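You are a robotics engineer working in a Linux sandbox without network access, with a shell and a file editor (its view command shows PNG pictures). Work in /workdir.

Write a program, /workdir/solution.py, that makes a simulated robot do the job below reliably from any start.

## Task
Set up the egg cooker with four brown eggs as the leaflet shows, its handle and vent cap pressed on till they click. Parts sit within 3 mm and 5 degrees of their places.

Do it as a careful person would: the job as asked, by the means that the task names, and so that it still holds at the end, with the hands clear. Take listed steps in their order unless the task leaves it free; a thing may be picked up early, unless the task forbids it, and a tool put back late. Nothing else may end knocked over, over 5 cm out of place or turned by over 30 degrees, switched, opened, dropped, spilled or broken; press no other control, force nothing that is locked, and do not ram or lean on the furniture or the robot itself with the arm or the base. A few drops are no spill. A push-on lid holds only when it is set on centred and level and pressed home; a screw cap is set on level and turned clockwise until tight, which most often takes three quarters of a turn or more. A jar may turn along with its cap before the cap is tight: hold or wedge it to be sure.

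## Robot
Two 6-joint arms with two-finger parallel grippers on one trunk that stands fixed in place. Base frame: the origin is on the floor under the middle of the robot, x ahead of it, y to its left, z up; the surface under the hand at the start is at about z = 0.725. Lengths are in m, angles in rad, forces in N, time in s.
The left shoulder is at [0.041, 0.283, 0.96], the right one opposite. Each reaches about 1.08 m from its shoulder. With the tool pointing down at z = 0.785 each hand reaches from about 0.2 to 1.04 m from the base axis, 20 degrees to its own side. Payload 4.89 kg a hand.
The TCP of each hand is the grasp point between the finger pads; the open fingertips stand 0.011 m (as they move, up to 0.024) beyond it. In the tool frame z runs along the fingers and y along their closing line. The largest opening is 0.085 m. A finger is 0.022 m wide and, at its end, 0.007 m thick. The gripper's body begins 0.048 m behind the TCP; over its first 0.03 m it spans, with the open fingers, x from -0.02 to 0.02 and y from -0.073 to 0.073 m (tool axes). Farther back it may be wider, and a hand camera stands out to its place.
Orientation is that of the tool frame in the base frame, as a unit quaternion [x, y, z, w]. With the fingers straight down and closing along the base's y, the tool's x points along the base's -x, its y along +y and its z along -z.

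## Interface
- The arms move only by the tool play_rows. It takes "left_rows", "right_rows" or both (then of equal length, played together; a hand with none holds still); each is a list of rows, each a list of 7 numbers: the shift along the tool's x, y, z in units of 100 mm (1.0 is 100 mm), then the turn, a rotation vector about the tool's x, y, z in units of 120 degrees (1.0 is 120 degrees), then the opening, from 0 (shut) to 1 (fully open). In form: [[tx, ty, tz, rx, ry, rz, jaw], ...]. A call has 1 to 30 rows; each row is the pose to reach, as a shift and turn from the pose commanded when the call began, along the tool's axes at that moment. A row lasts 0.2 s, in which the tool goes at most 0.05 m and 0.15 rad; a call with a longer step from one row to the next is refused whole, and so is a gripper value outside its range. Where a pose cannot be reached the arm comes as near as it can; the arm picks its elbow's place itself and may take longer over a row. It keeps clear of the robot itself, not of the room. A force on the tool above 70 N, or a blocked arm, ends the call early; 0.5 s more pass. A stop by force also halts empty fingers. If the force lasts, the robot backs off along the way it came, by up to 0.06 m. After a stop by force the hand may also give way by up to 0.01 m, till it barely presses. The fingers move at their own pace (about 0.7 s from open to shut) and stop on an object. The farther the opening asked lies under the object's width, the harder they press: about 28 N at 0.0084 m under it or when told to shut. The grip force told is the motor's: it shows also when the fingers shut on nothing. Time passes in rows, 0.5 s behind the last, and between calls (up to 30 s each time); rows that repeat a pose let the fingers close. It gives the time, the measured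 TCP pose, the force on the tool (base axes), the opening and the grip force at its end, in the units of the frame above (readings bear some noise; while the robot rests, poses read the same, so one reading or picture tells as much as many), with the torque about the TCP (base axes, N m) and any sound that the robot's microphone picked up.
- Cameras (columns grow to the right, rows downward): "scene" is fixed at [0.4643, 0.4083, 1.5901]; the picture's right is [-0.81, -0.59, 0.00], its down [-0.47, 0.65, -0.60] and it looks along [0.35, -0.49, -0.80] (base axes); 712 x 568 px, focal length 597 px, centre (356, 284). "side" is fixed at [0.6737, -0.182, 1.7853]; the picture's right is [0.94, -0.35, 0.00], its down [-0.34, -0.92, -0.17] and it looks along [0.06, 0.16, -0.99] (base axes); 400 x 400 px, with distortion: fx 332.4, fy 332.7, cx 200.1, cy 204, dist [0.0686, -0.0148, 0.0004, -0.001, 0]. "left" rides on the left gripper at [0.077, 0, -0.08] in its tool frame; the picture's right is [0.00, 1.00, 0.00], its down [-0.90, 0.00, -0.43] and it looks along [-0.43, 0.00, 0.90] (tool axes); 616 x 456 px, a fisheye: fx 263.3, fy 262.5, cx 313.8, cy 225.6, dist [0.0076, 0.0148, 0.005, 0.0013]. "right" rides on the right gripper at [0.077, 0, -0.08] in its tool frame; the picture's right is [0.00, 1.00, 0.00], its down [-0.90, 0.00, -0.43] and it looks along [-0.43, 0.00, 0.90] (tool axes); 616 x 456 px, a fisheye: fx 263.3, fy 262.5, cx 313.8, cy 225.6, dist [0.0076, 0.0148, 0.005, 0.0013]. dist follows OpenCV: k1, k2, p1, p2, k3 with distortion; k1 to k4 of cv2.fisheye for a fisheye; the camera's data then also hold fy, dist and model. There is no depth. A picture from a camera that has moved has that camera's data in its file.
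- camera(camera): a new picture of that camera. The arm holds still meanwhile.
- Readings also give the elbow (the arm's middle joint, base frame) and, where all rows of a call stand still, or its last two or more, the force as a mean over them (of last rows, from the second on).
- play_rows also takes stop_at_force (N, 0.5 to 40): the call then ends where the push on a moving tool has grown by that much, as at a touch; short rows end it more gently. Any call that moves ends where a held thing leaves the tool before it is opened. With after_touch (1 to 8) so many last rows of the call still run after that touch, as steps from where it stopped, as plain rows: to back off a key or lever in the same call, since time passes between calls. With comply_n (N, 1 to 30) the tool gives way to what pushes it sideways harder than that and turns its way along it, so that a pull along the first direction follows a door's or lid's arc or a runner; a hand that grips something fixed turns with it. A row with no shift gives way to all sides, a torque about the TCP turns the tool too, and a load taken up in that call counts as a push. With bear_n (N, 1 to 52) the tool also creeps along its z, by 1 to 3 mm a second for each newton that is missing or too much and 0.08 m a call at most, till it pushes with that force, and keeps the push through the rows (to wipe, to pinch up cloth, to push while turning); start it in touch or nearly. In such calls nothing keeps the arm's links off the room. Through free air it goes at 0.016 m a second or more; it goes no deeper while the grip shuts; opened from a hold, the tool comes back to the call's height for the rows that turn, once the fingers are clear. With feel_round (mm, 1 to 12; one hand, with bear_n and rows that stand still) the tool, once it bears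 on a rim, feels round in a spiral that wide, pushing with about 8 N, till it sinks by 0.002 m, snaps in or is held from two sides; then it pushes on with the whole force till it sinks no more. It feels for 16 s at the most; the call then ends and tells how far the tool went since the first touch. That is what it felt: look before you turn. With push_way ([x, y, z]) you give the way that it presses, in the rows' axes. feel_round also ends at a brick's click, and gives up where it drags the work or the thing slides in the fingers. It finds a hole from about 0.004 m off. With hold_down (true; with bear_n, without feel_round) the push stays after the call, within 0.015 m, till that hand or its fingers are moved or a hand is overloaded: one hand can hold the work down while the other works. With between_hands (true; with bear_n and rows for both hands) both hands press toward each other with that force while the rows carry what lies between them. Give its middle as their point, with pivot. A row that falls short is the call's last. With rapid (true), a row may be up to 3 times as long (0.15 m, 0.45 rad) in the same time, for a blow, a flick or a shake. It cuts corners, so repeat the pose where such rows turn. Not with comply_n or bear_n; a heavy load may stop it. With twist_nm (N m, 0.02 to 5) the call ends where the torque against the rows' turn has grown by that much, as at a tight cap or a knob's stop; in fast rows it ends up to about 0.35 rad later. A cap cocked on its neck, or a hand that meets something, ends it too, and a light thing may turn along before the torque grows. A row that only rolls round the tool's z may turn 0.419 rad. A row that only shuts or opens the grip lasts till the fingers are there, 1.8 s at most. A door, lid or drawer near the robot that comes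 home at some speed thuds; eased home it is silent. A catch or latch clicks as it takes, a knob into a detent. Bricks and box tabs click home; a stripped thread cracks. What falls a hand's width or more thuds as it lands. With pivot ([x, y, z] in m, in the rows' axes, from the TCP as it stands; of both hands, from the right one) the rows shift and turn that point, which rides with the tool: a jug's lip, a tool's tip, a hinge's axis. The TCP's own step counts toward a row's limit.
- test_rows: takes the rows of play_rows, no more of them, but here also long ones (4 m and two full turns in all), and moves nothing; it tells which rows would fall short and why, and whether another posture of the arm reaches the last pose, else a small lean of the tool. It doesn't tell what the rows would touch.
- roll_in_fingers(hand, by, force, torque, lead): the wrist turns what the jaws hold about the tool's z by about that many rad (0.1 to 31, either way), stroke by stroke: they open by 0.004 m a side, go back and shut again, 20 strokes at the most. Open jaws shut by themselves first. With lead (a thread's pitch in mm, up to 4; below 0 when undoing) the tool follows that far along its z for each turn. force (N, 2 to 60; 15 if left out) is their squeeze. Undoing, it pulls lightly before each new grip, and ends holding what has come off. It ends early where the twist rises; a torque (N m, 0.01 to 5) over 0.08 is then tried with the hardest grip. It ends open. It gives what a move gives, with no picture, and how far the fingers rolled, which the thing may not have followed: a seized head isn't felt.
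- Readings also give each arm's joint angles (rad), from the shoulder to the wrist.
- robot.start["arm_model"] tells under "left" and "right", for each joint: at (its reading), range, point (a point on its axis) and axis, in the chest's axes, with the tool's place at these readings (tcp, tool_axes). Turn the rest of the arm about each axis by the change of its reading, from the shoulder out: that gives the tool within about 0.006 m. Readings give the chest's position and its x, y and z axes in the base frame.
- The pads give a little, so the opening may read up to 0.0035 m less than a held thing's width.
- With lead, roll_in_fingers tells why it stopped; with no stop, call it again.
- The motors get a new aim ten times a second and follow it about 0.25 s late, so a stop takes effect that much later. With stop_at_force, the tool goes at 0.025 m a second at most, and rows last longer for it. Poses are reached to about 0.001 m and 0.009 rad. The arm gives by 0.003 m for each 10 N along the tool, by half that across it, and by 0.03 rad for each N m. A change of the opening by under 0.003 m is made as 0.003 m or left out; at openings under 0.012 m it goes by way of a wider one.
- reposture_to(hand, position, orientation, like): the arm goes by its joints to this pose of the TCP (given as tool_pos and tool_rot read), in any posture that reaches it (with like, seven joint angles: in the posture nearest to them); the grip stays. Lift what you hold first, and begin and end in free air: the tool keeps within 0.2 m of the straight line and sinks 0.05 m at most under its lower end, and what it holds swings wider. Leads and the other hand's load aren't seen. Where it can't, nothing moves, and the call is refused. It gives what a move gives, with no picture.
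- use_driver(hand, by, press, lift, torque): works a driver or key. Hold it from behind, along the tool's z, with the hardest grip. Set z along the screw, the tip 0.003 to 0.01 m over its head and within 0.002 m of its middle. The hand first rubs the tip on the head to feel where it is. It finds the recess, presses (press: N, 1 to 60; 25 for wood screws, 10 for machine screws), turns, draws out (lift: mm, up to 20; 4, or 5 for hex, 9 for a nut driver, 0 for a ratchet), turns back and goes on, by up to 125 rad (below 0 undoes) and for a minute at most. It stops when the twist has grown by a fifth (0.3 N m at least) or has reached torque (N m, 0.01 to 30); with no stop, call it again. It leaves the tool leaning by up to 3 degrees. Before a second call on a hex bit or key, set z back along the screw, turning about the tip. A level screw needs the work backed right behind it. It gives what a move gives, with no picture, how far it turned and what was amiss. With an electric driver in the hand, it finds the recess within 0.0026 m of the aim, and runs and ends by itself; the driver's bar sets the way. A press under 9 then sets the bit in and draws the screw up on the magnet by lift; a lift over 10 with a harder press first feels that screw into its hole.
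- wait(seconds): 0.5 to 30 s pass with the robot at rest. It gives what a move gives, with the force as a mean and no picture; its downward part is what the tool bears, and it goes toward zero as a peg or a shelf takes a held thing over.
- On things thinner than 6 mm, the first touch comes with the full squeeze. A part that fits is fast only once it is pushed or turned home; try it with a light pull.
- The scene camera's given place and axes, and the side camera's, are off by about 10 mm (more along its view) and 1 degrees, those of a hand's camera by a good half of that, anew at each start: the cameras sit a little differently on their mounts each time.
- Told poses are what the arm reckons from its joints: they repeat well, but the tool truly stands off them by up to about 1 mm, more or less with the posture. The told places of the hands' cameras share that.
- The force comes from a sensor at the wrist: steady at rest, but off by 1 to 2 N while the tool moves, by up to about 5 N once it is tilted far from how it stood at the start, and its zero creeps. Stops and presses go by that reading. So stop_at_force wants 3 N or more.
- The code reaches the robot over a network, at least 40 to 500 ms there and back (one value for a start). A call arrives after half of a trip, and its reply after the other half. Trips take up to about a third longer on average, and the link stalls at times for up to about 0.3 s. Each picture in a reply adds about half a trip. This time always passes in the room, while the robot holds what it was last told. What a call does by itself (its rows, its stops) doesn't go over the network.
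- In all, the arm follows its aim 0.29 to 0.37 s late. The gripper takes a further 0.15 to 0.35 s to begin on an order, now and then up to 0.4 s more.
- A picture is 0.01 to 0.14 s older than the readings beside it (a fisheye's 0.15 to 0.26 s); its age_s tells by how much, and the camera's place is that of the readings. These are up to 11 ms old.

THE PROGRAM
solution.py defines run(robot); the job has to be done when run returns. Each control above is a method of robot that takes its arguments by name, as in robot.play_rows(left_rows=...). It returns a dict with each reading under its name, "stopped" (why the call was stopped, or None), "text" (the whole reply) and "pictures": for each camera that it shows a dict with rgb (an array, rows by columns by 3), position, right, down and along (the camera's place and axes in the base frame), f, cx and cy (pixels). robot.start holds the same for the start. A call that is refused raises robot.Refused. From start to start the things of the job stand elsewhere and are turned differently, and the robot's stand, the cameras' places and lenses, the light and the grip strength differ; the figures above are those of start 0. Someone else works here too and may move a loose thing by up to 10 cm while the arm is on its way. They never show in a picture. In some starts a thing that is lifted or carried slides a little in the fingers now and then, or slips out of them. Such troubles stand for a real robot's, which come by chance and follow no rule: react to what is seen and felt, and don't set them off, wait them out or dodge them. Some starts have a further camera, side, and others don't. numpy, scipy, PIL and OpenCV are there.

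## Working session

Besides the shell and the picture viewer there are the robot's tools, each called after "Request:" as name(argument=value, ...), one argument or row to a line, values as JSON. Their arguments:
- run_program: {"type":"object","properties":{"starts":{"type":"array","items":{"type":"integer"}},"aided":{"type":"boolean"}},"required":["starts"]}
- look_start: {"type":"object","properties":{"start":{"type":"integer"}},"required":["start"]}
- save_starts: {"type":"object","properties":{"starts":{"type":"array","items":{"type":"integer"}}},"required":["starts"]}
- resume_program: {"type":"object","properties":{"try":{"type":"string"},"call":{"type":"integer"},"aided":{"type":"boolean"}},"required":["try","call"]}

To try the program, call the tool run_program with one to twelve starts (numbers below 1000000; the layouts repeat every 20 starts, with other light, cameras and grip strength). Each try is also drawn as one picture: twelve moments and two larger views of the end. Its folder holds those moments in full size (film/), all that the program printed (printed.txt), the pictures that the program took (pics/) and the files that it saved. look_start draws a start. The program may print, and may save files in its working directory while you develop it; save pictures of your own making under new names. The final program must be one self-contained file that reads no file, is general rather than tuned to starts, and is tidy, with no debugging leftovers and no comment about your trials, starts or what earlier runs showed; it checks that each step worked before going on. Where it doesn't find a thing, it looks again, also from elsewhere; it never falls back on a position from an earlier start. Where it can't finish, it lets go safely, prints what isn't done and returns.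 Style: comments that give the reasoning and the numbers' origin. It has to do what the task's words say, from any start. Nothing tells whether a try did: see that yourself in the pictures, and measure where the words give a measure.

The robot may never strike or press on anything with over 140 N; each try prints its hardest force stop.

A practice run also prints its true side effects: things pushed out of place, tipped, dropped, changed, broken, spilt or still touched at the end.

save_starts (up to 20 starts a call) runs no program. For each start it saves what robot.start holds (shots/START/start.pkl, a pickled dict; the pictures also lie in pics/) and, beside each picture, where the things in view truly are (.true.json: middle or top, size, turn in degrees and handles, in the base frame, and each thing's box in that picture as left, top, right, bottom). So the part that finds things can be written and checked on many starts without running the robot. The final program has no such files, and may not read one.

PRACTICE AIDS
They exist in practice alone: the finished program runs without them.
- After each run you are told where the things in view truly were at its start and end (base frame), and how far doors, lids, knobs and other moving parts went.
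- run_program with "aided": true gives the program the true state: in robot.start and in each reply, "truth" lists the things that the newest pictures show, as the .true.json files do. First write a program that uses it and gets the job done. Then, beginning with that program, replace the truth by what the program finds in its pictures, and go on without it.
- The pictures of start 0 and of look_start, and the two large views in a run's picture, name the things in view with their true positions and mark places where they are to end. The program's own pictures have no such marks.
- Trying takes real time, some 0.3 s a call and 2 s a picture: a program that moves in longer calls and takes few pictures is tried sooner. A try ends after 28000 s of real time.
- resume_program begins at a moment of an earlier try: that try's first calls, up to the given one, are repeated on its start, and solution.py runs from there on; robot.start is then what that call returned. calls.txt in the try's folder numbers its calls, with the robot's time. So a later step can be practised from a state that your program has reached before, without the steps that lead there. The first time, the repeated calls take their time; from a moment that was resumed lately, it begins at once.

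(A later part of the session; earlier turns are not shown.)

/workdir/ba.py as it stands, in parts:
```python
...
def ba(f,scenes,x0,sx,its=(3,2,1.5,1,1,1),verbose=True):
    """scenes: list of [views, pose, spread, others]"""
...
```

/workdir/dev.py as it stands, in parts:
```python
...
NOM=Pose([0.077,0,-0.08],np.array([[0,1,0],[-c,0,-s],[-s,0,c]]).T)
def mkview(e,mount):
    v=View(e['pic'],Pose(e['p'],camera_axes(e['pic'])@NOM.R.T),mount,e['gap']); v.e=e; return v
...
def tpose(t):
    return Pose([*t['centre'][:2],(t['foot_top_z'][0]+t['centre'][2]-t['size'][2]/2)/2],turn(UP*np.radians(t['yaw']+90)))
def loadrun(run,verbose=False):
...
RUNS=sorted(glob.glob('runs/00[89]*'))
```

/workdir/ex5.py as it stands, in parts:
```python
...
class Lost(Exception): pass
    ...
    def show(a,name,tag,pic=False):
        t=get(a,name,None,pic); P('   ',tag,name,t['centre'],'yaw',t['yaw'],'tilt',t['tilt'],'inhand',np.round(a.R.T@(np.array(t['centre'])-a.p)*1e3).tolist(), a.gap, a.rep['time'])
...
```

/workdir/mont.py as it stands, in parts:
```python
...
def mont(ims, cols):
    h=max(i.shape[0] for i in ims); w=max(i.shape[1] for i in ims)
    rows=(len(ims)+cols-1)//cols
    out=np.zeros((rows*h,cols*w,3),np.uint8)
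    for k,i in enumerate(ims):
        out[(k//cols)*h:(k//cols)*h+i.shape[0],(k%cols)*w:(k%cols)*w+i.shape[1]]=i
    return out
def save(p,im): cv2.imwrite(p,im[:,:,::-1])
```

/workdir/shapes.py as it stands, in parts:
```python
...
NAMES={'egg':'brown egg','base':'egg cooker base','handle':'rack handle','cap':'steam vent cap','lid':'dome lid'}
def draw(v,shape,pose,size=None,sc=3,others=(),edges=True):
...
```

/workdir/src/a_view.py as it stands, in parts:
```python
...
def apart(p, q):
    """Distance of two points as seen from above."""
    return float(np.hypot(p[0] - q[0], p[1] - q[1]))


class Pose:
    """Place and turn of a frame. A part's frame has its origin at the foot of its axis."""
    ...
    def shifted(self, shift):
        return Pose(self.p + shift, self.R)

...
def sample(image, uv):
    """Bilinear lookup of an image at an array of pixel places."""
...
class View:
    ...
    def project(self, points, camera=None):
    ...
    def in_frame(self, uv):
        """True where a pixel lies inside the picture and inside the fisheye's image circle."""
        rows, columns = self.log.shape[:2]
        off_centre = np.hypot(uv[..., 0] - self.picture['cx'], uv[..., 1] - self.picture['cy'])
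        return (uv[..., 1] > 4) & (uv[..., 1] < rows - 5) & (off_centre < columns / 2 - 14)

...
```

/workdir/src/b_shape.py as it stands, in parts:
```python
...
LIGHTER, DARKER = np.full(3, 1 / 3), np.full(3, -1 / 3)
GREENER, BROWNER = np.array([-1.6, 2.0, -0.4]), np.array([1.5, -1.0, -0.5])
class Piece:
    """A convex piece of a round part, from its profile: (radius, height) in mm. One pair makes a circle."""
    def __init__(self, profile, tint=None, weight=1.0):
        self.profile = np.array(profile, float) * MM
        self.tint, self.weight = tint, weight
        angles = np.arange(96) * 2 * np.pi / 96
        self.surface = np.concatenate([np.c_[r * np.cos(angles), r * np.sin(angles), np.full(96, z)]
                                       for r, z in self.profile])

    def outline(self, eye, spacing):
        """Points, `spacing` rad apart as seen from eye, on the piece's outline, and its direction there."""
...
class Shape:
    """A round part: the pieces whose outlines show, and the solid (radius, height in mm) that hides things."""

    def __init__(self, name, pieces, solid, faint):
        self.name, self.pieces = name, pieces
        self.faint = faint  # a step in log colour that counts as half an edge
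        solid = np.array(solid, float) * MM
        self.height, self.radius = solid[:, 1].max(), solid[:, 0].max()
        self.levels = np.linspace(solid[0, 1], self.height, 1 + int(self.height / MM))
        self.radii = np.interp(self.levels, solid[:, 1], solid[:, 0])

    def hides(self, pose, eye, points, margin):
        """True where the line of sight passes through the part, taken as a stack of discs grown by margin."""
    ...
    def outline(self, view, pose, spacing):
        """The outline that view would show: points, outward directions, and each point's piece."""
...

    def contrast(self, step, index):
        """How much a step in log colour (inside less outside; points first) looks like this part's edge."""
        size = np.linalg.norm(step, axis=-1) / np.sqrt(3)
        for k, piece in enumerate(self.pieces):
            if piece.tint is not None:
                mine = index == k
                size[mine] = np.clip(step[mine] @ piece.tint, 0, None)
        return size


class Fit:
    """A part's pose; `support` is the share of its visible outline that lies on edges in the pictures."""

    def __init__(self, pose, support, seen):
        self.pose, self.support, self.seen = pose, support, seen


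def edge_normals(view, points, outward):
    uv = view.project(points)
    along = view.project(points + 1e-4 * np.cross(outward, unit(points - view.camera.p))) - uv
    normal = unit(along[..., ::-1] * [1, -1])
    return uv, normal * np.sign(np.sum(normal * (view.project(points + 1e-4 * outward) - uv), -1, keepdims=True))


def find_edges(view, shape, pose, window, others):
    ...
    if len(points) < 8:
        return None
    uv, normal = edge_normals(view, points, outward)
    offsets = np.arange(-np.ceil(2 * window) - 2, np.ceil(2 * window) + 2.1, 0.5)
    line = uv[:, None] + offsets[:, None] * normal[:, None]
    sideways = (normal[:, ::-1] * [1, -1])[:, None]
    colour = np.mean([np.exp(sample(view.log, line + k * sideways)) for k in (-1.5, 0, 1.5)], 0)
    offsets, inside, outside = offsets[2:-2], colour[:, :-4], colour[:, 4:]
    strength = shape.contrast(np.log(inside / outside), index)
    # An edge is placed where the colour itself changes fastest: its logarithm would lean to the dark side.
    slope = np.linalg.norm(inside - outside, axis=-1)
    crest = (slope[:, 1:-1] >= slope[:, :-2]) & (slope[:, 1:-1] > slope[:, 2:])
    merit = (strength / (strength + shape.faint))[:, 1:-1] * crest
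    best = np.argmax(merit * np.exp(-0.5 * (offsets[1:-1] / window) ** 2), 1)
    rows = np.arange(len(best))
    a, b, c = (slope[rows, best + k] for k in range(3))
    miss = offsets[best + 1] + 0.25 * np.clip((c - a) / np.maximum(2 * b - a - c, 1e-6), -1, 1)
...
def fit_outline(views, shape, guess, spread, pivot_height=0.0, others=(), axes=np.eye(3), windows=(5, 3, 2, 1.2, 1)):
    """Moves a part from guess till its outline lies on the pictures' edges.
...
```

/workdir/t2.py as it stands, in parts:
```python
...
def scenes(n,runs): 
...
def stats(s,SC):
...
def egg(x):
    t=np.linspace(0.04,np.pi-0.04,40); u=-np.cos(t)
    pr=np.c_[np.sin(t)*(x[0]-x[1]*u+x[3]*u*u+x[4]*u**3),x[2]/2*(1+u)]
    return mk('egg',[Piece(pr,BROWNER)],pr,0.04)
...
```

View /workdir/v/show.png

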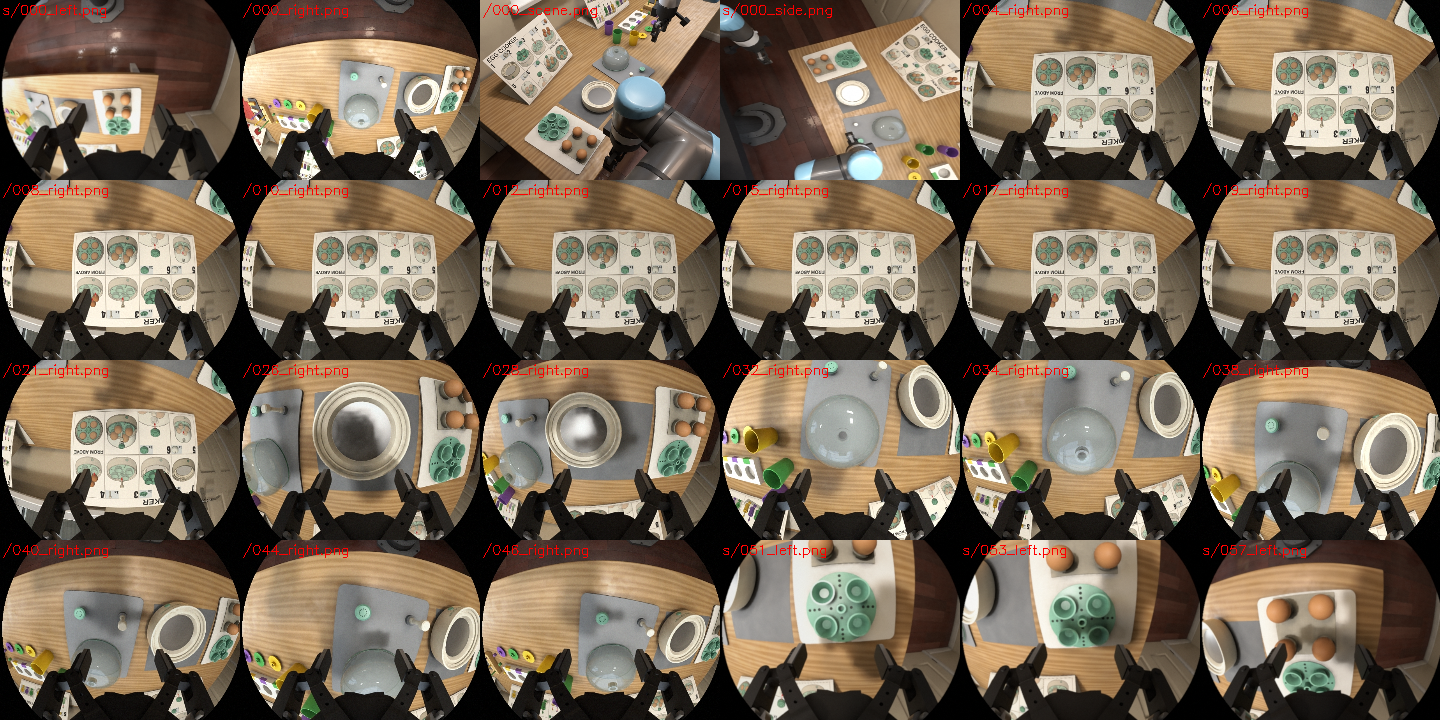

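```bash
cd /workdir && python3 - <<'E'
import re
s=open('src/b_shape.py').read()
s=s.replace("size[mine] = np.clip(step[mine] @ piece.tint, 0, None)","size[mine] = np.clip(step[mine] @ piece.tint + 0.25 * size[mine], 0, None)")
open('src/b_shape.py','w').write(s)
E
cat > t4.py <<'E'
from t2 import *
def held(n,runs,tags):
    out=[]
    for r in runs:
        V=loadrun(r)
        for i,v in enumerate(V):
            if v.e['tag']=='pre '+NAMES[n] and i+1<len(V) and 0.01<V[i+1].gap<0.045 and V[i+1].e['tag'] in tags:
                t=tr(V[i+1].e,NAMES[n])
                if t['tilt']==0 and apart(t['centre'],V[i+1].tool.p)<0.003: out.append([[V[i+1]],tpose(t),np.array([1e-3,1e-3,4e-4,.005,.005,1e-4]),()])
    return out
def base(x):
    wall=[(x[0],9),(x[1],30),(x[2],50),(x[3],61),(x[4],64)]
    return mk('base',[Piece(wall),Piece([(x[5],x[6])]),Piece([(x[7],64)])],wall,0.06,False)
def handle(x):
    knob=[(x[0],x[1]),(x[2],x[3]),(x[2],x[4]),(x[5],68)]; stem=[(x[6],12),(x[6],56)]; foot=[(x[7],10),(x[7],x[8]),(x[6],x[9])]
    return mk('handle',[Piece(knob),Piece([(x[5],68)]),Piece(stem),Piece(foot),Piece([(x[10],x[11]),(x[10],10)])],[(x[6],0),(x[6],9.9)]+foot+knob,0.04)
def cap(x):
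    head=[(x[0],x[3]),(x[0],x[1]),(x[2],24)]
    return mk('cap',[Piece(head,GREENER),Piece([(x[2],24)],None,0.5),Piece([(x[0],x[1])],None,0.5)],[(6,0),(6,9.9)]+head,0.05)
def bright(SC,s,k=8): return [draw(sc[0][-1],s,fit_outline(sc[0],s,sc[1],sc[2],s.height/2).pose) for sc in SC[::max(1,len(SC)//k)][:k]]
if __name__=='__main__':
  for n in sys.argv[1:]:
    print(n)
    if n=='egg':
        SC=scenes('egg',RUNS[::4])[::2]+held('egg',RUNS[::2],['brown egg'])[::2]; x=ba(egg,SC,[21.2,-2.7,57,-1.2,0.3],[2,2,2,2,0],its=(2,1.5,1)); stats(egg(x),SC)
    if n=='base':
        SC=scenes('base',RUNS); x=ba(base,SC,[81,83,85,85.5,84.7,55.75,40,82],[2,0,2,2,2,1,2,1],its=(3,2,1.5,1,1)); stats(base(x),SC[2:]); save('v/base.png',mont(bright(SC[2:],base(x),4),4))
    if n=='handle':
        H=held('handle',RUNS,['egg rack']); SC=scenes('handle',RUNS[::2])+H; x=ba(handle,SC,[4.6,52,9.5,56,66,7.7,4.5,7,12,17,5,0],[0,2,1,2,2,1,1,1,2,2,1,0],its=(2,1.5,1,1,1)); stats(handle(x),SC); save('v/handle.png',mont(bright(H,handle(x),4),4))
    if n=='cap':
        H=held('cap',RUNS,['dome lid']); SC=scenes('cap',RUNS[::2])+H; x=ba(cap,SC,[16,20.5,13.2,10],2,its=(2,1.5,1,1)); stats(cap(x),SC); save('v/cap.png',mont(bright(H,cap(x),4),4))
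E
(python3 t4.py egg base > o1.txt &  python3 t4.py handle cap > o2.txt; wait); cat o1.txt o2.txt | cut -c1-330; python3 -c "
import cv2,numpy as np
cv2.imwrite('v/show.png',np.vstack([cv2.imread(f'v/{n}.png') for n in ('base','handle','cap')]))"
```

```text
egg
[21.16, -2.65, 57.14, -0.97, 0.3] sup 0.885 0.69 mad 0.233
[21.16, -2.64, 57.14, -0.97, 0.3] sup 0.886 0.63 mad 0.218
[21.16, -2.65, 57.19, -1.03, 0.3] sup 0.883 0.63 mad 0.216
sd [0.04 0.13 0.16 0.23]
0 3191 {'L': array([-0.722, -0.42 , -0.187, -0.018,  0.183]), 'G': array([-0.218, -0.181, -0.156, -0.13 , -0.068]), 'B': array([0.078, 0.187, 0.235, 0.278, 0.34 ]), 'W': array([0.034, 0.12 , 0.162, 0.196, 0.24 ])} abs [0.098 0.166 0.271 0.467]
base
[81.78, 83.0, 85.41, 85.52, 84.67, 55.77, 40.14, 81.84] sup 0.737 0.67 mad 0.48
[81.71, 83.0, 85.55, 85.48, 84.65, 55.73, 40.21, 81.76] sup 0.776 0.73 mad 0.42
[81.68, 83.0, 85.43, 85.45, 84.63, 55.71, 40.23, 81.7] sup 0.778 0.74 mad 0.409
[81.7, 83.0, 85.39, 85.41, 84.59, 55.69, 40.2, 81.66] sup 0.778 0.74 mad 0.399
[81.71, 83.0, 85.38, 85.39, 84.57, 55.69, 40.19, 81.63] sup 0.781 0.75 mad 0.398
sd [0.063 0.244 0.037 0.04  0.033 0.082 0.036]
0 551 {'L': array([0.277, 0.336, 0.403, 0.459, 0.557]), 'G': array([-0.016, -0.006,  0.008,  0.034,  0.103]), 'B': array([-0.17 , -0.053, -0.005,  0.015,  0.042]), 'W': array([-0.129, -0.04 , -0.003,  0.014,  0.045])} abs [0.278 0.337 0.404 0.46 ]
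1 366 {'L': array([-0.484, -0.305,  0.049,  0.204,  0.345]), 'G': array([-0.033, -0.016,  0.002,  0.016,  0.04 ]), 'B': array([-0.068, -0.041, -0.018,  0.01 ,  0.037]), 'W': array([-0.067, -0.035, -0.021,  0.001,  0.019])} abs [0.062 0.176 0.3   0.373]
2 530 {'L': array([-0.191, -0.103, -0.041,  0.01 ,  0.053]), 'G': array([-0.037, -0.018, -0.005,  0.005,  0.017]), 'B': array([-0.024, -0.007,  0.023,  0.051,  0.079]), 'W': array([-0.017, -0.006,  0.018,  0.054,  0.072])} abs [0.016 0.04  0.059 0.109]
handle
[4.6, 51.78, 9.47, 54.93, 65.84, 7.65, 4.47, 7.02, 12.21, 17.41, 4.94, 0.0] sup 0.743 0.67 mad 0.475
[4.6, 51.73, 9.47, 54.74, 65.83, 7.63, 4.45, 7.01, 12.29, 17.6, 4.87, 0.0] sup 0.803 0.63 mad 0.397
[4.6, 51.75, 9.47, 54.74, 65.87, 7.61, 4.44, 6.99, 12.35, 17.5, 4.84, 0.0] sup 0.8 0.6 mad 0.394
[4.6, 51.77, 9.46, 54.74, 65.9, 7.6, 4.43, 6.98, 12.41, 17.55, 4.8, 0.0] sup 0.797 0.6 mad 0.393
[4.6, 51.79, 9.46, 54.74, 65.92, 7.6, 4.42, 6.97, 12.44, 17.59, 4.76, 0.0] sup 0.795 0.61 mad 0.387
sd [0.44 0.04 0.11 0.1  0.03 0.04 0.06 0.34 0.84 0.15]
0 1820 {'L': array([-0.286, -0.093,  0.017,  0.139,  0.302]), 'G': array([-0.09 , -0.049, -0.028, -0.014, -0.001]), 'B': array([0.015, 0.04 , 0.062, 0.103, 0.174]), 'W': array([0.01 , 0.037, 0.057, 0.088, 0.137])} abs [0.043 0.095 0.162 0.249]
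1 1325 {'L': array([-0.001,  0.114,  0.199,  0.28 ,  0.436]), 'G': array([-0.022, -0.007,  0.005,  0.021,  0.041]), 'B': array([-0.088, -0.055, -0.013,  0.018,  0.046]), 'W': array([-0.079, -0.052, -0.013,  0.018,  0.043])} abs [0.038 0.13  0.207 0.287]
2 923 {'L': array([-0.23 , -0.116, -0.047,  0.04 ,  0.188]), 'G': array([-0.208, -0.081, -0.054, -0.034, -0.015]), 'B': array([0.043, 0.077, 0.113, 0.155, 0.213]), 'W': array([0.033, 0.062, 0.084, 0.105, 0.134])} abs [0.055 0.08  0.116 0.183]
3 865 {'L': array([-0.05 ,  0.048,  0.106,  0.185,  0.381]), 'G': array([-0.224, -0.072, -0.044, -0.028, -0.012]), 'B': array([0.048, 0.073, 0.099, 0.123, 0.226]), 'W': array([0.021, 0.059, 0.077, 0.094, 0.112])} abs [0.058 0.087 0.14  0.204]
4 366 {'L': array([-0.033, -0.008,  0.023,  0.095,  0.371]), 'G': array([-0.226, -0.069, -0.026, -0.012,  0.003]), 'B': array([0.001, 0.029, 0.065, 0.106, 0.209]), 'W': array([0.003, 0.024, 0.048, 0.064, 0.085])} abs [0.015 0.036 0.056 0.107]
cap
[16.04, 20.61, 13.15, 10.43] sup 0.836 0.74 mad 0.385
[16.03, 20.72, 13.12, 10.59] sup 0.827 0.74 mad 0.332
[16.03, 20.79, 13.09, 10.66] sup 0.819 0.72 mad 0.312
[16.02, 20.84, 13.07, 10.7] sup 0.821 0.72 mad 0.303
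sd [0.024 0.067 0.03  0.106]
0 1602 {'L': array([-0.229, -0.03 ,  0.046,  0.106,  0.183]), 'G': array([0.098, 0.135, 0.168, 0.215, 0.255]), 'B': array([-0.178, -0.141, -0.11 , -0.086, -0.056]), 'W': array([-0.014, -0.002,  0.006,  0.017,  0.033])} abs [0.048 0.076 0.113 0.165]
1 1203 {'L': array([0.008, 0.082, 0.142, 0.245, 0.396]), 'G': array([-0.128, -0.066, -0.005,  0.098,  0.172]), 'B': array([-0.119, -0.068, -0.01 ,  0.026,  0.08 ]), 'W': array([-0.04 , -0.019, -0.008, -0.001,  0.009])} abs [0.051 0.094 0.146 0.246]
2 1366 {'L': array([-0.151,  0.022,  0.096,  0.157,  0.248]), 'G': array([-0.001,  0.083,  0.163,  0.22 ,  0.26 ]), 'B': array([-0.182, -0.144, -0.102, -0.061, -0.002]), 'W': array([-0.022, -0.007,  0.   ,  0.008,  0.027])} abs [0.055 0.092 0.135 0.191]
```

View /workdir/v/show.png

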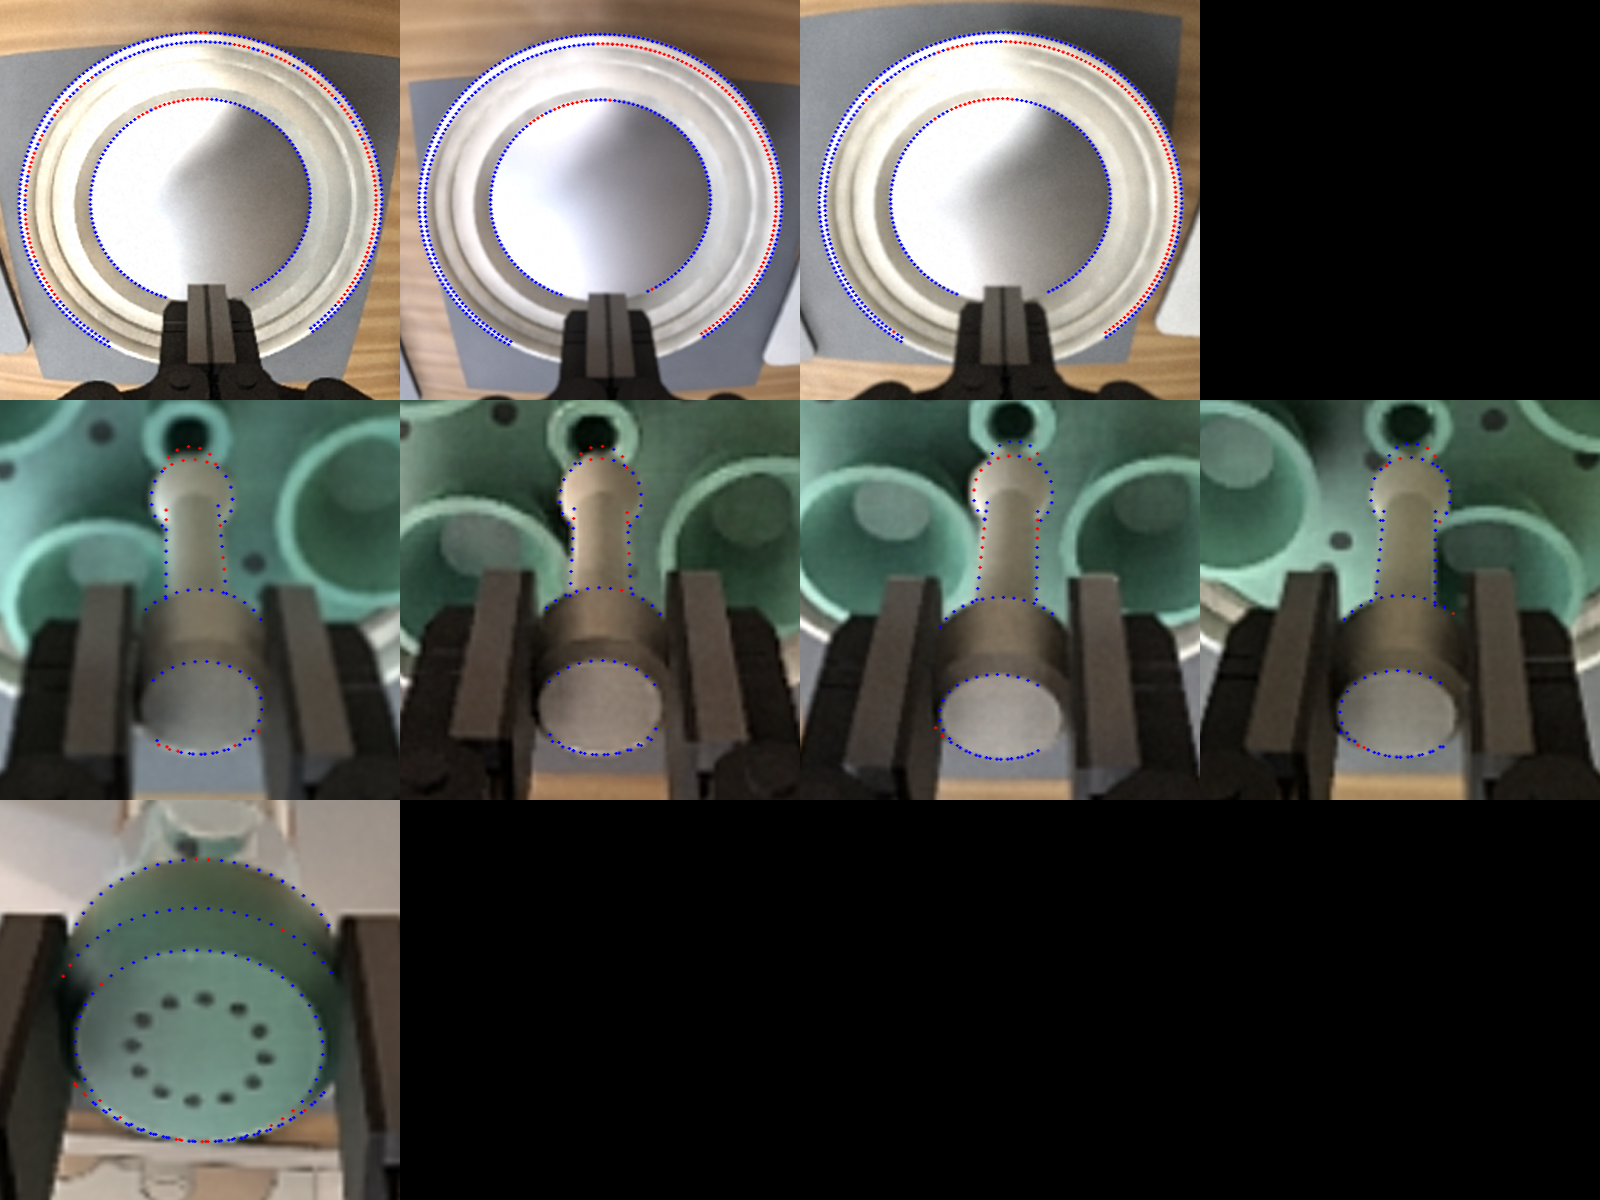

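```bash
cd /workdir && python3 - <<'E'
s=open('src/b_shape.py').read()
s=s.replace("size[mine] = np.clip(step[mine] @ piece.tint + 0.25 * size[mine], 0, None)","size[mine] = np.maximum(step[mine] @ piece.tint, plain * size[mine])")
s=s.replace('''    def contrast(self, step, index):
        """How much a step in log colour (inside less outside; points first) looks like this part's edge."""''','''    def contrast(self, step, index, plain):
        """How much a step in log colour (inside less outside) looks like this part's edge.

        A step of the wrong tint counts `plain` times its size, as the background can be anything.
        """''')
s=s.replace("shape.contrast(np.log(inside / outside), index)","shape.contrast(np.log(inside / outside), index, 0.25)")
s=s.replace("def __init__(self, name, pieces, solid, faint):\n        self.name, self.pieces = name, pieces","def __init__(self, name, pieces, solid, faint, opaque=True):\n        self.name, self.pieces, self.opaque = name, pieces, opaque")
s=s.replace("class Fit:",'''# The profiles were fitted to calibrated pictures of the parts; the overall sizes agree to about 0.2 mm.
_WALL = [(81.7, 9), (85.4, 50), (85.4, 61), (84.6, 64)]
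BASE = Shape('base', [Piece(_WALL, LIGHTER), Piece([(55.7, 40.2)])], _WALL, 0.08, opaque=False)

_ALONG = -np.cos(np.linspace(0.04, np.pi - 0.04, 40))  # from the pointed end (-1) to the blunt end (1)
_SHELL = np.c_[np.sqrt(1 - _ALONG ** 2) * (21.16 + 2.65 * _ALONG - _ALONG ** 2 + 0.3 * _ALONG ** 3), 28.55 * (1 + _ALONG)]
EGG = Shape('egg', [Piece(_SHELL, BROWNER)], _SHELL, 0.06)

_KNOB = [(4.6, 51.8), (9.46, 54.7), (9.46, 65.9), (7.6, 68)]
_COLLAR = [(7, 10), (7, 12.4), (4.45, 17.5)]
HANDLE = Shape('handle', [Piece(_KNOB, BROWNER), Piece([(7.6, 68)], LIGHTER), Piece([(4.45, 12), (4.45, 56)], BROWNER),
                          Piece(_COLLAR, BROWNER)], [(4.5, 0), (4.5, 9.9)] + _COLLAR + _KNOB, 0.04)

_DOME = [(78, 0), (77.4, 45), (76.3, 52), (75.2, 58), (73.3, 64), (70.6, 70), (66.6, 75), (60, 81.7), (52, 86.5),
         (42, 89.4), (30, 90.6)]
_NECK = [(12.5, 90.7), (12.5, 105.6)]
LID = Shape('lid', [Piece(_DOME), Piece(_NECK, None, 2), Piece([(8.1, 105.6)], DARKER, 2)], _DOME + _NECK, 0.03, opaque=False)

_HEAD = [(16, 10.6), (16, 20.8), (13.1, 24)]
CAP = Shape('cap', [Piece(_HEAD, GREENER), Piece([(13.1, 24)], LIGHTER)], [(6.5, 0), (6.5, 10.5)] + _HEAD, 0.05)

# The rack is found by its dots; its outline serves to spot it from afar and to tell what it hides.
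RACK = Shape('rack', [Piece([(72, 0), (72, 4)], GREENER)], [(72, 0), (72, 4), (67, 4.1), (67, 24)], 0.08, opaque=False)


class Fit:''')
s+='''

def scan(view, shape, guess, half, count):
    """The `count` likeliest places of a part within half (x, y) of guess, at its height and turn; best first."""
    soft = cv2.GaussianBlur(view.log, (0, 0), 1.2)
    # Scaled to the step that an edge of that blur makes, from outside to inside along +u and +v.
    across, down = (cv2.Sobel(soft, -1, *order, scale=-0.4) for order in ((1, 0), (0, 1)))
    weights = np.array([piece.weight for piece in shape.pieces])
    # The outline changes little within a block, so it is worked out once for each.
    pitch, cells = 2 * MM, 15
    ticks = (np.arange(cells) - cells // 2) * pitch
    shifts = np.stack([*np.meshgrid(ticks, ticks, indexing='ij'), np.zeros((cells, cells))], -1)
    blocks = [np.arange(-n, n + 1) * cells * pitch for n in np.ceil(np.array(half) / (cells * pitch) - 0.5)]
    score = np.zeros((len(blocks[0]), cells, len(blocks[1]), cells))
    for i, x in enumerate(blocks[0]):
        for j, y in enumerate(blocks[1]):
            pose = guess.shifted([x, y, 0])
            if not view.in_frame(view.project(pose.at(shape.height / 2))):
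                continue
            points, outward, index = shape.outline(view, pose, 3 if shape.radius < 0.03 else 7)
            if shape.opaque:
                keep = ~shape.hides(pose, view.camera.p, points, -0.6 * MM)
                points, outward, index = points[keep], outward[keep], index[keep]
            normal = edge_normals(view, points, outward)[1][:, None, None]
            uv = view.project(points[:, None, None] + shifts)
            step = sample(across, uv) * normal[..., :1] + sample(down, uv) * normal[..., 1:]
            strength = shape.contrast(step, index, 0.1) * view.in_frame(uv)
            score[i, :, j] = np.average(strength / (strength + shape.faint), 0, weights[index])
    score = score.reshape(len(blocks[0]) * cells, -1)
    # A true outline stands out from its neighbourhood; mere clutter scores alike all round.
    score = score - 0.5 * cv2.blur(score, (9, 9))
    rows, columns = np.nonzero(score == ndimage.maximum_filter(score, 9))
    order = np.argsort(-score[rows, columns])[:count]
    corner = np.array([blocks[0][0], blocks[1][0], 0]) + shifts[0, 0]
    return [(guess.shifted(corner + np.array([rows[k], columns[k], 0]) * pitch), score[rows[k], columns[k]]) for k in order]
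'''
open('src/b_shape.py','w').write(s)
E
cat > t5.py <<'E'
from shapes import *
SH={'base':(BASE,0.725),'rack':(RACK,0.733),'egg':(EGG,0.738),'handle':(HANDLE,0.735),'lid':(LID,0.733),'cap':(CAP,0.733)}
NAMES['rack']='egg rack'
STAND=np.array([3e-3,3e-3,2e-4,1e-4,1e-4,1e-4])
for n in sys.argv[1:]:
    s,z=SH[n]; out={}
    for run in RUNS:
        V=loadrun(run)
        tags=[v.e['tag'] for v in V]
        idx={'far':0 if n in('handle','lid','cap') else 1 if n!='base' else 3}
        if 'pre '+NAMES[n] in tags: idx['near']=tags.index('pre '+NAMES[n])-1
        if n=='base': idx={'near':1,'far':0}
        if n=='egg' and 'near' in idx: idx['far']=idx['near']-1
        for k,i in idx.items():
            v=V[i]
            if k=='far' and n!='egg': v=mkview(v.e,NOM)
            T=[tpose(t) for t in v.e['truth'] if t['name']==NAMES[n] and t['foot_top_z'][0]<0.75]
            if not T: continue
            t0=time.time(); C=scan(v,s,Pose([0.78,np.clip(T[0].p[1],-0.3,0.2),z]),(0.2,0.25),8 if n=='egg' else 5); dt=time.time()-t0
            good=[];bad=[]
            for p,sc in C:
                r=fit_outline([v],s,p,STAND*[1,1,20 if k=='far' else 1,1,1,1]); d=min(apart(t.p,r.pose.p) for t in T)
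                (good if d<0.03 else bad).append((sc,r.support,r.seen,d*1e3))
            out.setdefault(k,[]).append((run[5:],good[:len(T)][-1] if len(good)>=len(T) else (0,0,0,99),max(bad) if bad else (0,)*4,max([b[1] for b in bad if b[2]>0.5]+[0]),dt))
    for k,o in out.items():
        print(n,k,'t',round(np.mean([a[4] for a in o]),1))
        for nm,a in (('true score',[a[1][0] for a in o]),('false score',[a[2][0] for a in o]),('true sup',[a[1][1] for a in o]),('false sup',[a[3] for a in o]),('err',[a[1][3] for a in o])): print('  %12s'%nm,' '.join('%4.2f'%x if nm!='err' else '%4.1f'%x for x in a))
E
(python3 t5.py base rack egg > o1.txt 2>&1 &  python3 t5.py handle cap lid > o2.txt 2>&1; wait); cat o1.txt o2.txt
```

```text
base near t 1.6
    true score 0.59 0.59 0.58 0.52 0.54 0.59 0.59 0.59 0.58 0.53 0.57 0.58 0.57 0.58 0.57 0.56 0.54 0.60 0.57 0.53 0.59 0.57
   false score 0.23 0.23 0.24 0.24 0.21 0.26 0.25 0.26 0.25 0.23 0.26 0.24 0.27 0.23 0.26 0.24 0.24 0.25 0.24 0.27 0.24 0.25
      true sup 0.95 0.98 0.98 0.93 0.89 0.99 0.99 0.99 0.96 0.95 0.98 0.98 0.95 0.99 1.00 1.00 0.89 0.99 0.94 0.99 0.99 0.95
     false sup 0.34 0.40 0.33 0.33 0.27 0.36 0.41 0.30 0.33 0.37 0.36 0.33 0.31 0.31 0.37 0.33 0.29 0.35 0.37 0.34 0.39 0.35
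           err  0.7  0.7  0.3  0.3  0.2  1.1  0.9  0.2  0.7  1.0  1.1  1.1  0.6  0.6  0.6  0.9  0.6  0.7  0.5  0.1  0.8  0.6
base far t 1.2
    true score 0.45 0.38 0.47 0.37 0.33 0.40 0.43 0.39 0.44 0.45 0.52 0.30 0.38 0.39 0.46 0.42 0.41 0.38 0.36 0.32 0.43 0.43
   false score 0.29 0.29 0.31 0.28 0.30 0.30 0.32 0.30 0.30 0.31 0.30 0.30 0.31 0.30 0.29 0.30 0.29 0.31 0.32 0.32 0.32 0.30
      true sup 0.61 0.59 0.59 0.75 0.77 0.61 0.76 0.81 0.70 0.80 0.82 0.74 0.58 0.65 0.67 0.59 0.75 0.65 0.78 0.61 0.76 0.68
     false sup 0.41 0.37 0.38 0.30 0.49 0.45 0.52 0.50 0.40 0.39 0.47 0.44 0.39 0.49 0.42 0.45 0.41 0.38 0.46 0.51 0.52 0.40
           err  2.9 13.2  8.1 10.8  5.8  5.0  9.4  4.4  2.4  7.5  6.7  8.2 26.2  8.2 12.1 12.0 12.8  6.6  5.2 11.1  9.4  3.0
rack far t 0.8
    true score 0.44 0.45 0.45 0.43 0.44 0.43 0.44 0.46 0.46 0.41 0.44 0.44 0.44 0.43 0.45 0.40 0.41 0.46 0.44 0.45 0.44 0.46
   false score 0.25 0.22 0.23 0.22 0.23 0.22 0.24 0.20 0.23 0.24 0.23 0.23 0.22 0.24 0.23 0.23 0.20 0.24 0.25 0.21 0.24 0.23
      true sup 0.81 0.66 0.77 0.66 0.63 0.62 0.79 0.84 0.70 0.60 0.77 0.70 0.77 0.57 0.84 0.53 0.50 0.81 0.78 0.60 0.81 0.62
     false sup 0.44 0.37 0.31 0.38 0.39 0.40 0.41 0.33 0.39 0.34 0.40 0.40 0.39 0.38 0.39 0.38 0.26 0.37 0.40 0.33 0.41 0.37
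           err  7.0 11.0  9.0  6.9  4.9  8.9 10.9  5.2  3.1 15.8  8.7  6.8  4.5  9.8  5.5 22.8  7.3 10.2 14.3  1.0 11.0  3.5
rack near t 1.0
    true score 0.48 0.49 0.46 0.47 0.49 0.47 0.48 0.47 0.48 0.46 0.46 0.47 0.47 0.48 0.47 0.46 0.48 0.48 0.48 0.46 0.47 0.48
   false score 0.18 0.18 0.16 0.19 0.17 0.18 0.16 0.16 0.17 0.18 0.16 0.17 0.17 0.17 0.16 0.16 0.16 0.16 0.20 0.17 0.16 0.17
      true sup 0.79 0.79 0.74 0.74 0.79 0.77 0.79 0.70 0.79 0.75 0.78 0.76 0.61 0.75 0.80 0.71 0.79 0.73 0.73 0.78 0.77 0.76
     false sup 0.25 0.34 0.21 0.32 0.23 0.58 0.25 0.26 0.21 0.55 0.25 0.35 0.21 0.36 0.29 0.26 0.26 0.23 0.37 0.24 0.26 0.25
           err  0.1  0.4  1.0  0.5  0.3  0.5  1.1  0.1  0.6  0.4  0.4  0.2  0.9  0.6  0.3  0.6  0.5  0.4  1.1  0.4  0.9  0.6
egg far t 1.2
    true score 0.35 0.41 0.57 0.35 0.54 0.42 0.38 0.30 0.38 0.47 0.57 0.40 0.42 0.35 0.57 0.44 0.58 0.41 0.47 0.34 0.38 0.37
   false score 0.29 0.33 0.28 0.35 0.29 0.29 0.35 0.34 0.29 0.31 0.27 0.30 0.30 0.29 0.27 0.30 0.35 0.34 0.31 0.29 0.37 0.31
      true sup 1.00 0.86 0.95 1.00 1.00 0.83 0.91 0.80 0.80 0.96 0.95 0.82 0.88 0.00 0.97 0.88 0.93 0.86 0.93 1.00 0.95 0.90
     false sup 0.41 0.40 0.43 0.26 0.00 0.41 0.00 0.45 0.44 0.45 0.34 0.41 0.32 0.23 0.53 0.40 0.22 0.34 0.35 0.32 0.36 0.38
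           err  1.5  2.0  0.7  1.1  1.1  5.9  1.3  0.5  0.7  2.6  1.9  1.7  0.8  2.0  0.9  2.1  1.2  1.9  1.2  1.2  1.4  0.8
egg near t 1.2
    true score 0.64 0.63 0.62 0.63 0.63 0.64 0.63 0.63 0.63 0.65 0.64 0.64 0.61 0.65 0.65 0.63 0.63 0.63 0.64 0.63 0.63 0.63
   false score 0.27 0.28 0.28 0.29 0.28 0.26 0.30 0.28 0.32 0.33 0.34 0.27 0.31 0.29 0.32 0.32 0.30 0.30 0.34 0.29 0.29 0.32
      true sup 0.88 0.91 0.94 0.90 1.00 0.98 0.96 0.94 0.92 0.98 0.96 0.98 0.90 0.88 0.82 0.98 0.96 0.96 0.98 0.94 0.96 0.92
     false sup 0.25 0.30 0.38 0.39 0.40 0.35 0.36 0.48 0.44 0.44 0.41 0.32 0.42 0.35 0.34 0.33 0.25 0.34 0.34 0.41 0.36 0.48
           err  0.7  0.6  0.8  0.6  0.8  0.9  1.5  0.7  0.2  0.7  0.8  0.3  0.4  0.5  0.2  1.3  0.4  1.2  0.7  1.2  1.5  0.4
handle far t 1.4
    true score 0.47 0.47 0.48 0.45 0.46 0.46 0.49 0.45 0.48 0.47 0.46 0.44 0.44 0.46 0.48 0.41 0.49 0.47 0.00 0.45 0.49 0.48
   false score 0.37 0.35 0.31 0.35 0.49 0.35 0.45 0.34 0.49 0.33 0.37 0.32 0.33 0.37 0.33 0.35 0.35 0.35 0.50 0.33 0.45 0.49
      true sup 0.58 0.60 0.69 0.61 0.68 0.70 0.73 0.65 0.62 0.52 0.75 0.66 0.66 0.70 0.69 0.60 0.71 0.63 0.00 0.73 0.73 0.65
     false sup 0.52 0.46 0.00 0.00 0.00 0.41 0.00 0.00 0.00 0.39 0.45 0.00 0.32 0.00 0.22 0.46 0.42 0.40 0.50 0.00 0.00 0.00
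           err  2.5 11.6  3.3  7.3  5.7  4.8  8.3  2.4  4.4  9.6  8.1  4.2 12.5  7.8 11.7  6.6 11.3  7.0 99.0  6.9  8.3  4.4
handle near t 1.6
    true score 0.55 0.56 0.54 0.50 0.49 0.58 0.55 0.49 0.54 0.56 0.58 0.53 0.52 0.56 0.59 0.44 0.59 0.56 0.00 0.59 0.51 0.55
   false score 0.36 0.33 0.39 0.34 0.36 0.35 0.37 0.35 0.37 0.37 0.36 0.36 0.31 0.34 0.35 0.36 0.34 0.34 0.37 0.38 0.35 0.36
      true sup 0.84 0.77 0.79 0.76 0.76 0.90 0.82 0.73 0.86 0.86 0.84 0.79 0.82 0.80 0.86 0.78 0.86 0.84 0.00 0.90 0.79 0.84
     false sup 0.36 0.00 0.00 0.24 0.00 0.00 0.56 0.47 0.39 0.00 0.26 0.00 0.00 0.42 0.00 0.45 0.37 0.00 0.38 0.30 0.00 0.39
           err  0.8  0.7  0.9  0.6  0.6  0.8  0.9  0.8  0.9  0.8  0.1  0.6  1.4  0.6  0.7  0.9  0.8  0.7 99.0  0.4  1.0  1.1
cap far t 1.2
    true score 0.57 0.56 0.55 0.56 0.57 0.55 0.59 0.58 0.55 0.55 0.55 0.55 0.52 0.57 0.55 0.56 0.58 0.54 0.41 0.58 0.59 0.55
   false score 0.36 0.34 0.30 0.34 0.33 0.34 0.39 0.35 0.32 0.35 0.33 0.31 0.31 0.34 0.33 0.35 0.33 0.33 0.36 0.31 0.39 0.33
      true sup 0.66 0.61 0.85 0.52 0.86 0.85 0.77 0.77 0.81 0.71 0.83 0.75 0.82 0.75 0.85 0.73 0.84 0.75 0.55 0.53 0.77 0.74
     false sup 0.42 0.56 0.68 0.38 0.50 0.43 0.70 0.38 0.32 0.48 0.61 0.35 0.44 0.59 0.38 0.36 0.47 0.30 0.60 0.34 0.70 0.37
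           err  6.5  7.1  0.6  7.7  5.1  5.0  7.0  1.6  4.9  7.5  9.8  5.2  8.8 10.5 12.2  3.6 10.4  6.0  7.3  8.1  7.0  4.8
cap near t 1.4
    true score 0.59 0.57 0.59 0.54 0.58 0.59 0.57 0.54 0.54 0.57 0.57 0.58 0.59 0.56 0.58 0.56 0.59 0.58
   false score 0.34 0.33 0.31 0.30 0.29 0.31 0.32 0.31 0.33 0.31 0.37 0.35 0.32 0.30 0.34 0.31 0.36 0.35
      true sup 0.57 0.59 0.50 0.58 0.61 0.73 0.77 0.66 0.64 0.66 0.58 0.68 0.64 0.67 0.71 0.49 0.71 0.61
     false sup 0.55 0.00 0.00 0.33 0.27 0.00 0.00 0.00 0.00 0.00 0.00 0.28 0.00 0.42 0.00 0.00 0.00 0.00
           err  0.9  0.7  0.3  0.6  0.8  0.2  1.0  0.3  1.3  1.1  0.9  0.5  0.7  0.6  0.4  1.0  0.8  0.6
lid far t 1.8
    true score 0.41 0.00 0.42 0.43 0.45 0.43 0.49 0.42 0.45 0.43 0.42 0.43 0.00 0.42 0.42 0.00 0.49 0.43 0.00 0.42 0.49 0.46
   false score 0.44 0.42 0.41 0.39 0.42 0.41 0.43 0.42 0.41 0.41 0.43 0.41 0.43 0.42 0.45 0.41 0.41 0.41 0.41 0.42 0.43 0.41
      true sup 0.29 0.00 0.71 0.82 0.88 0.95 0.87 0.66 0.89 0.88 0.81 0.84 0.00 0.91 0.91 0.00 0.89 0.83 0.00 0.86 0.87 0.91
     false sup 0.33 0.00 0.50 0.00 0.43 0.00 0.00 0.43 0.00 0.00 0.51 0.36 0.00 0.00 0.55 0.43 0.00 0.00 0.52 0.00 0.00 0.00
           err  7.3 99.0  5.2  9.9  5.0  5.4  9.0  3.0  3.5  6.1  8.3  5.5 99.0 11.4 12.2 99.0 11.9  6.3 99.0  7.4  9.0  4.2
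lid near t 1.5
    true score 0.45 0.43 0.44 0.39 0.43 0.45 0.41 0.44 0.45 0.45 0.44 0.39 0.45 0.44 0.43 0.46 0.43 0.40 0.42 0.43 0.44
   false score 0.42 0.40 0.41 0.40 0.38 0.40 0.42 0.40 0.41 0.40 0.40 0.39 0.39 0.40 0.40 0.42 0.41 0.40 0.41 0.39 0.42
      true sup 0.67 0.74 0.76 0.63 0.75 0.78 0.72 0.75 0.80 0.84 0.65 0.68 0.86 0.71 0.70 0.79 0.80 0.59 0.78 0.76 0.76
     false sup 0.54 0.41 0.39 0.38 0.44 0.40 0.59 0.44 0.40 0.41 0.55 0.38 0.40 0.45 0.53 0.47 0.37 0.00 0.47 0.00 0.50
           err  0.5  0.2  0.3  0.9  0.3  1.2  0.3  1.4  0.9  0.6  0.5  1.4  0.6  1.2  0.7  0.6  1.2  0.8  0.2  0.8  1.4
```

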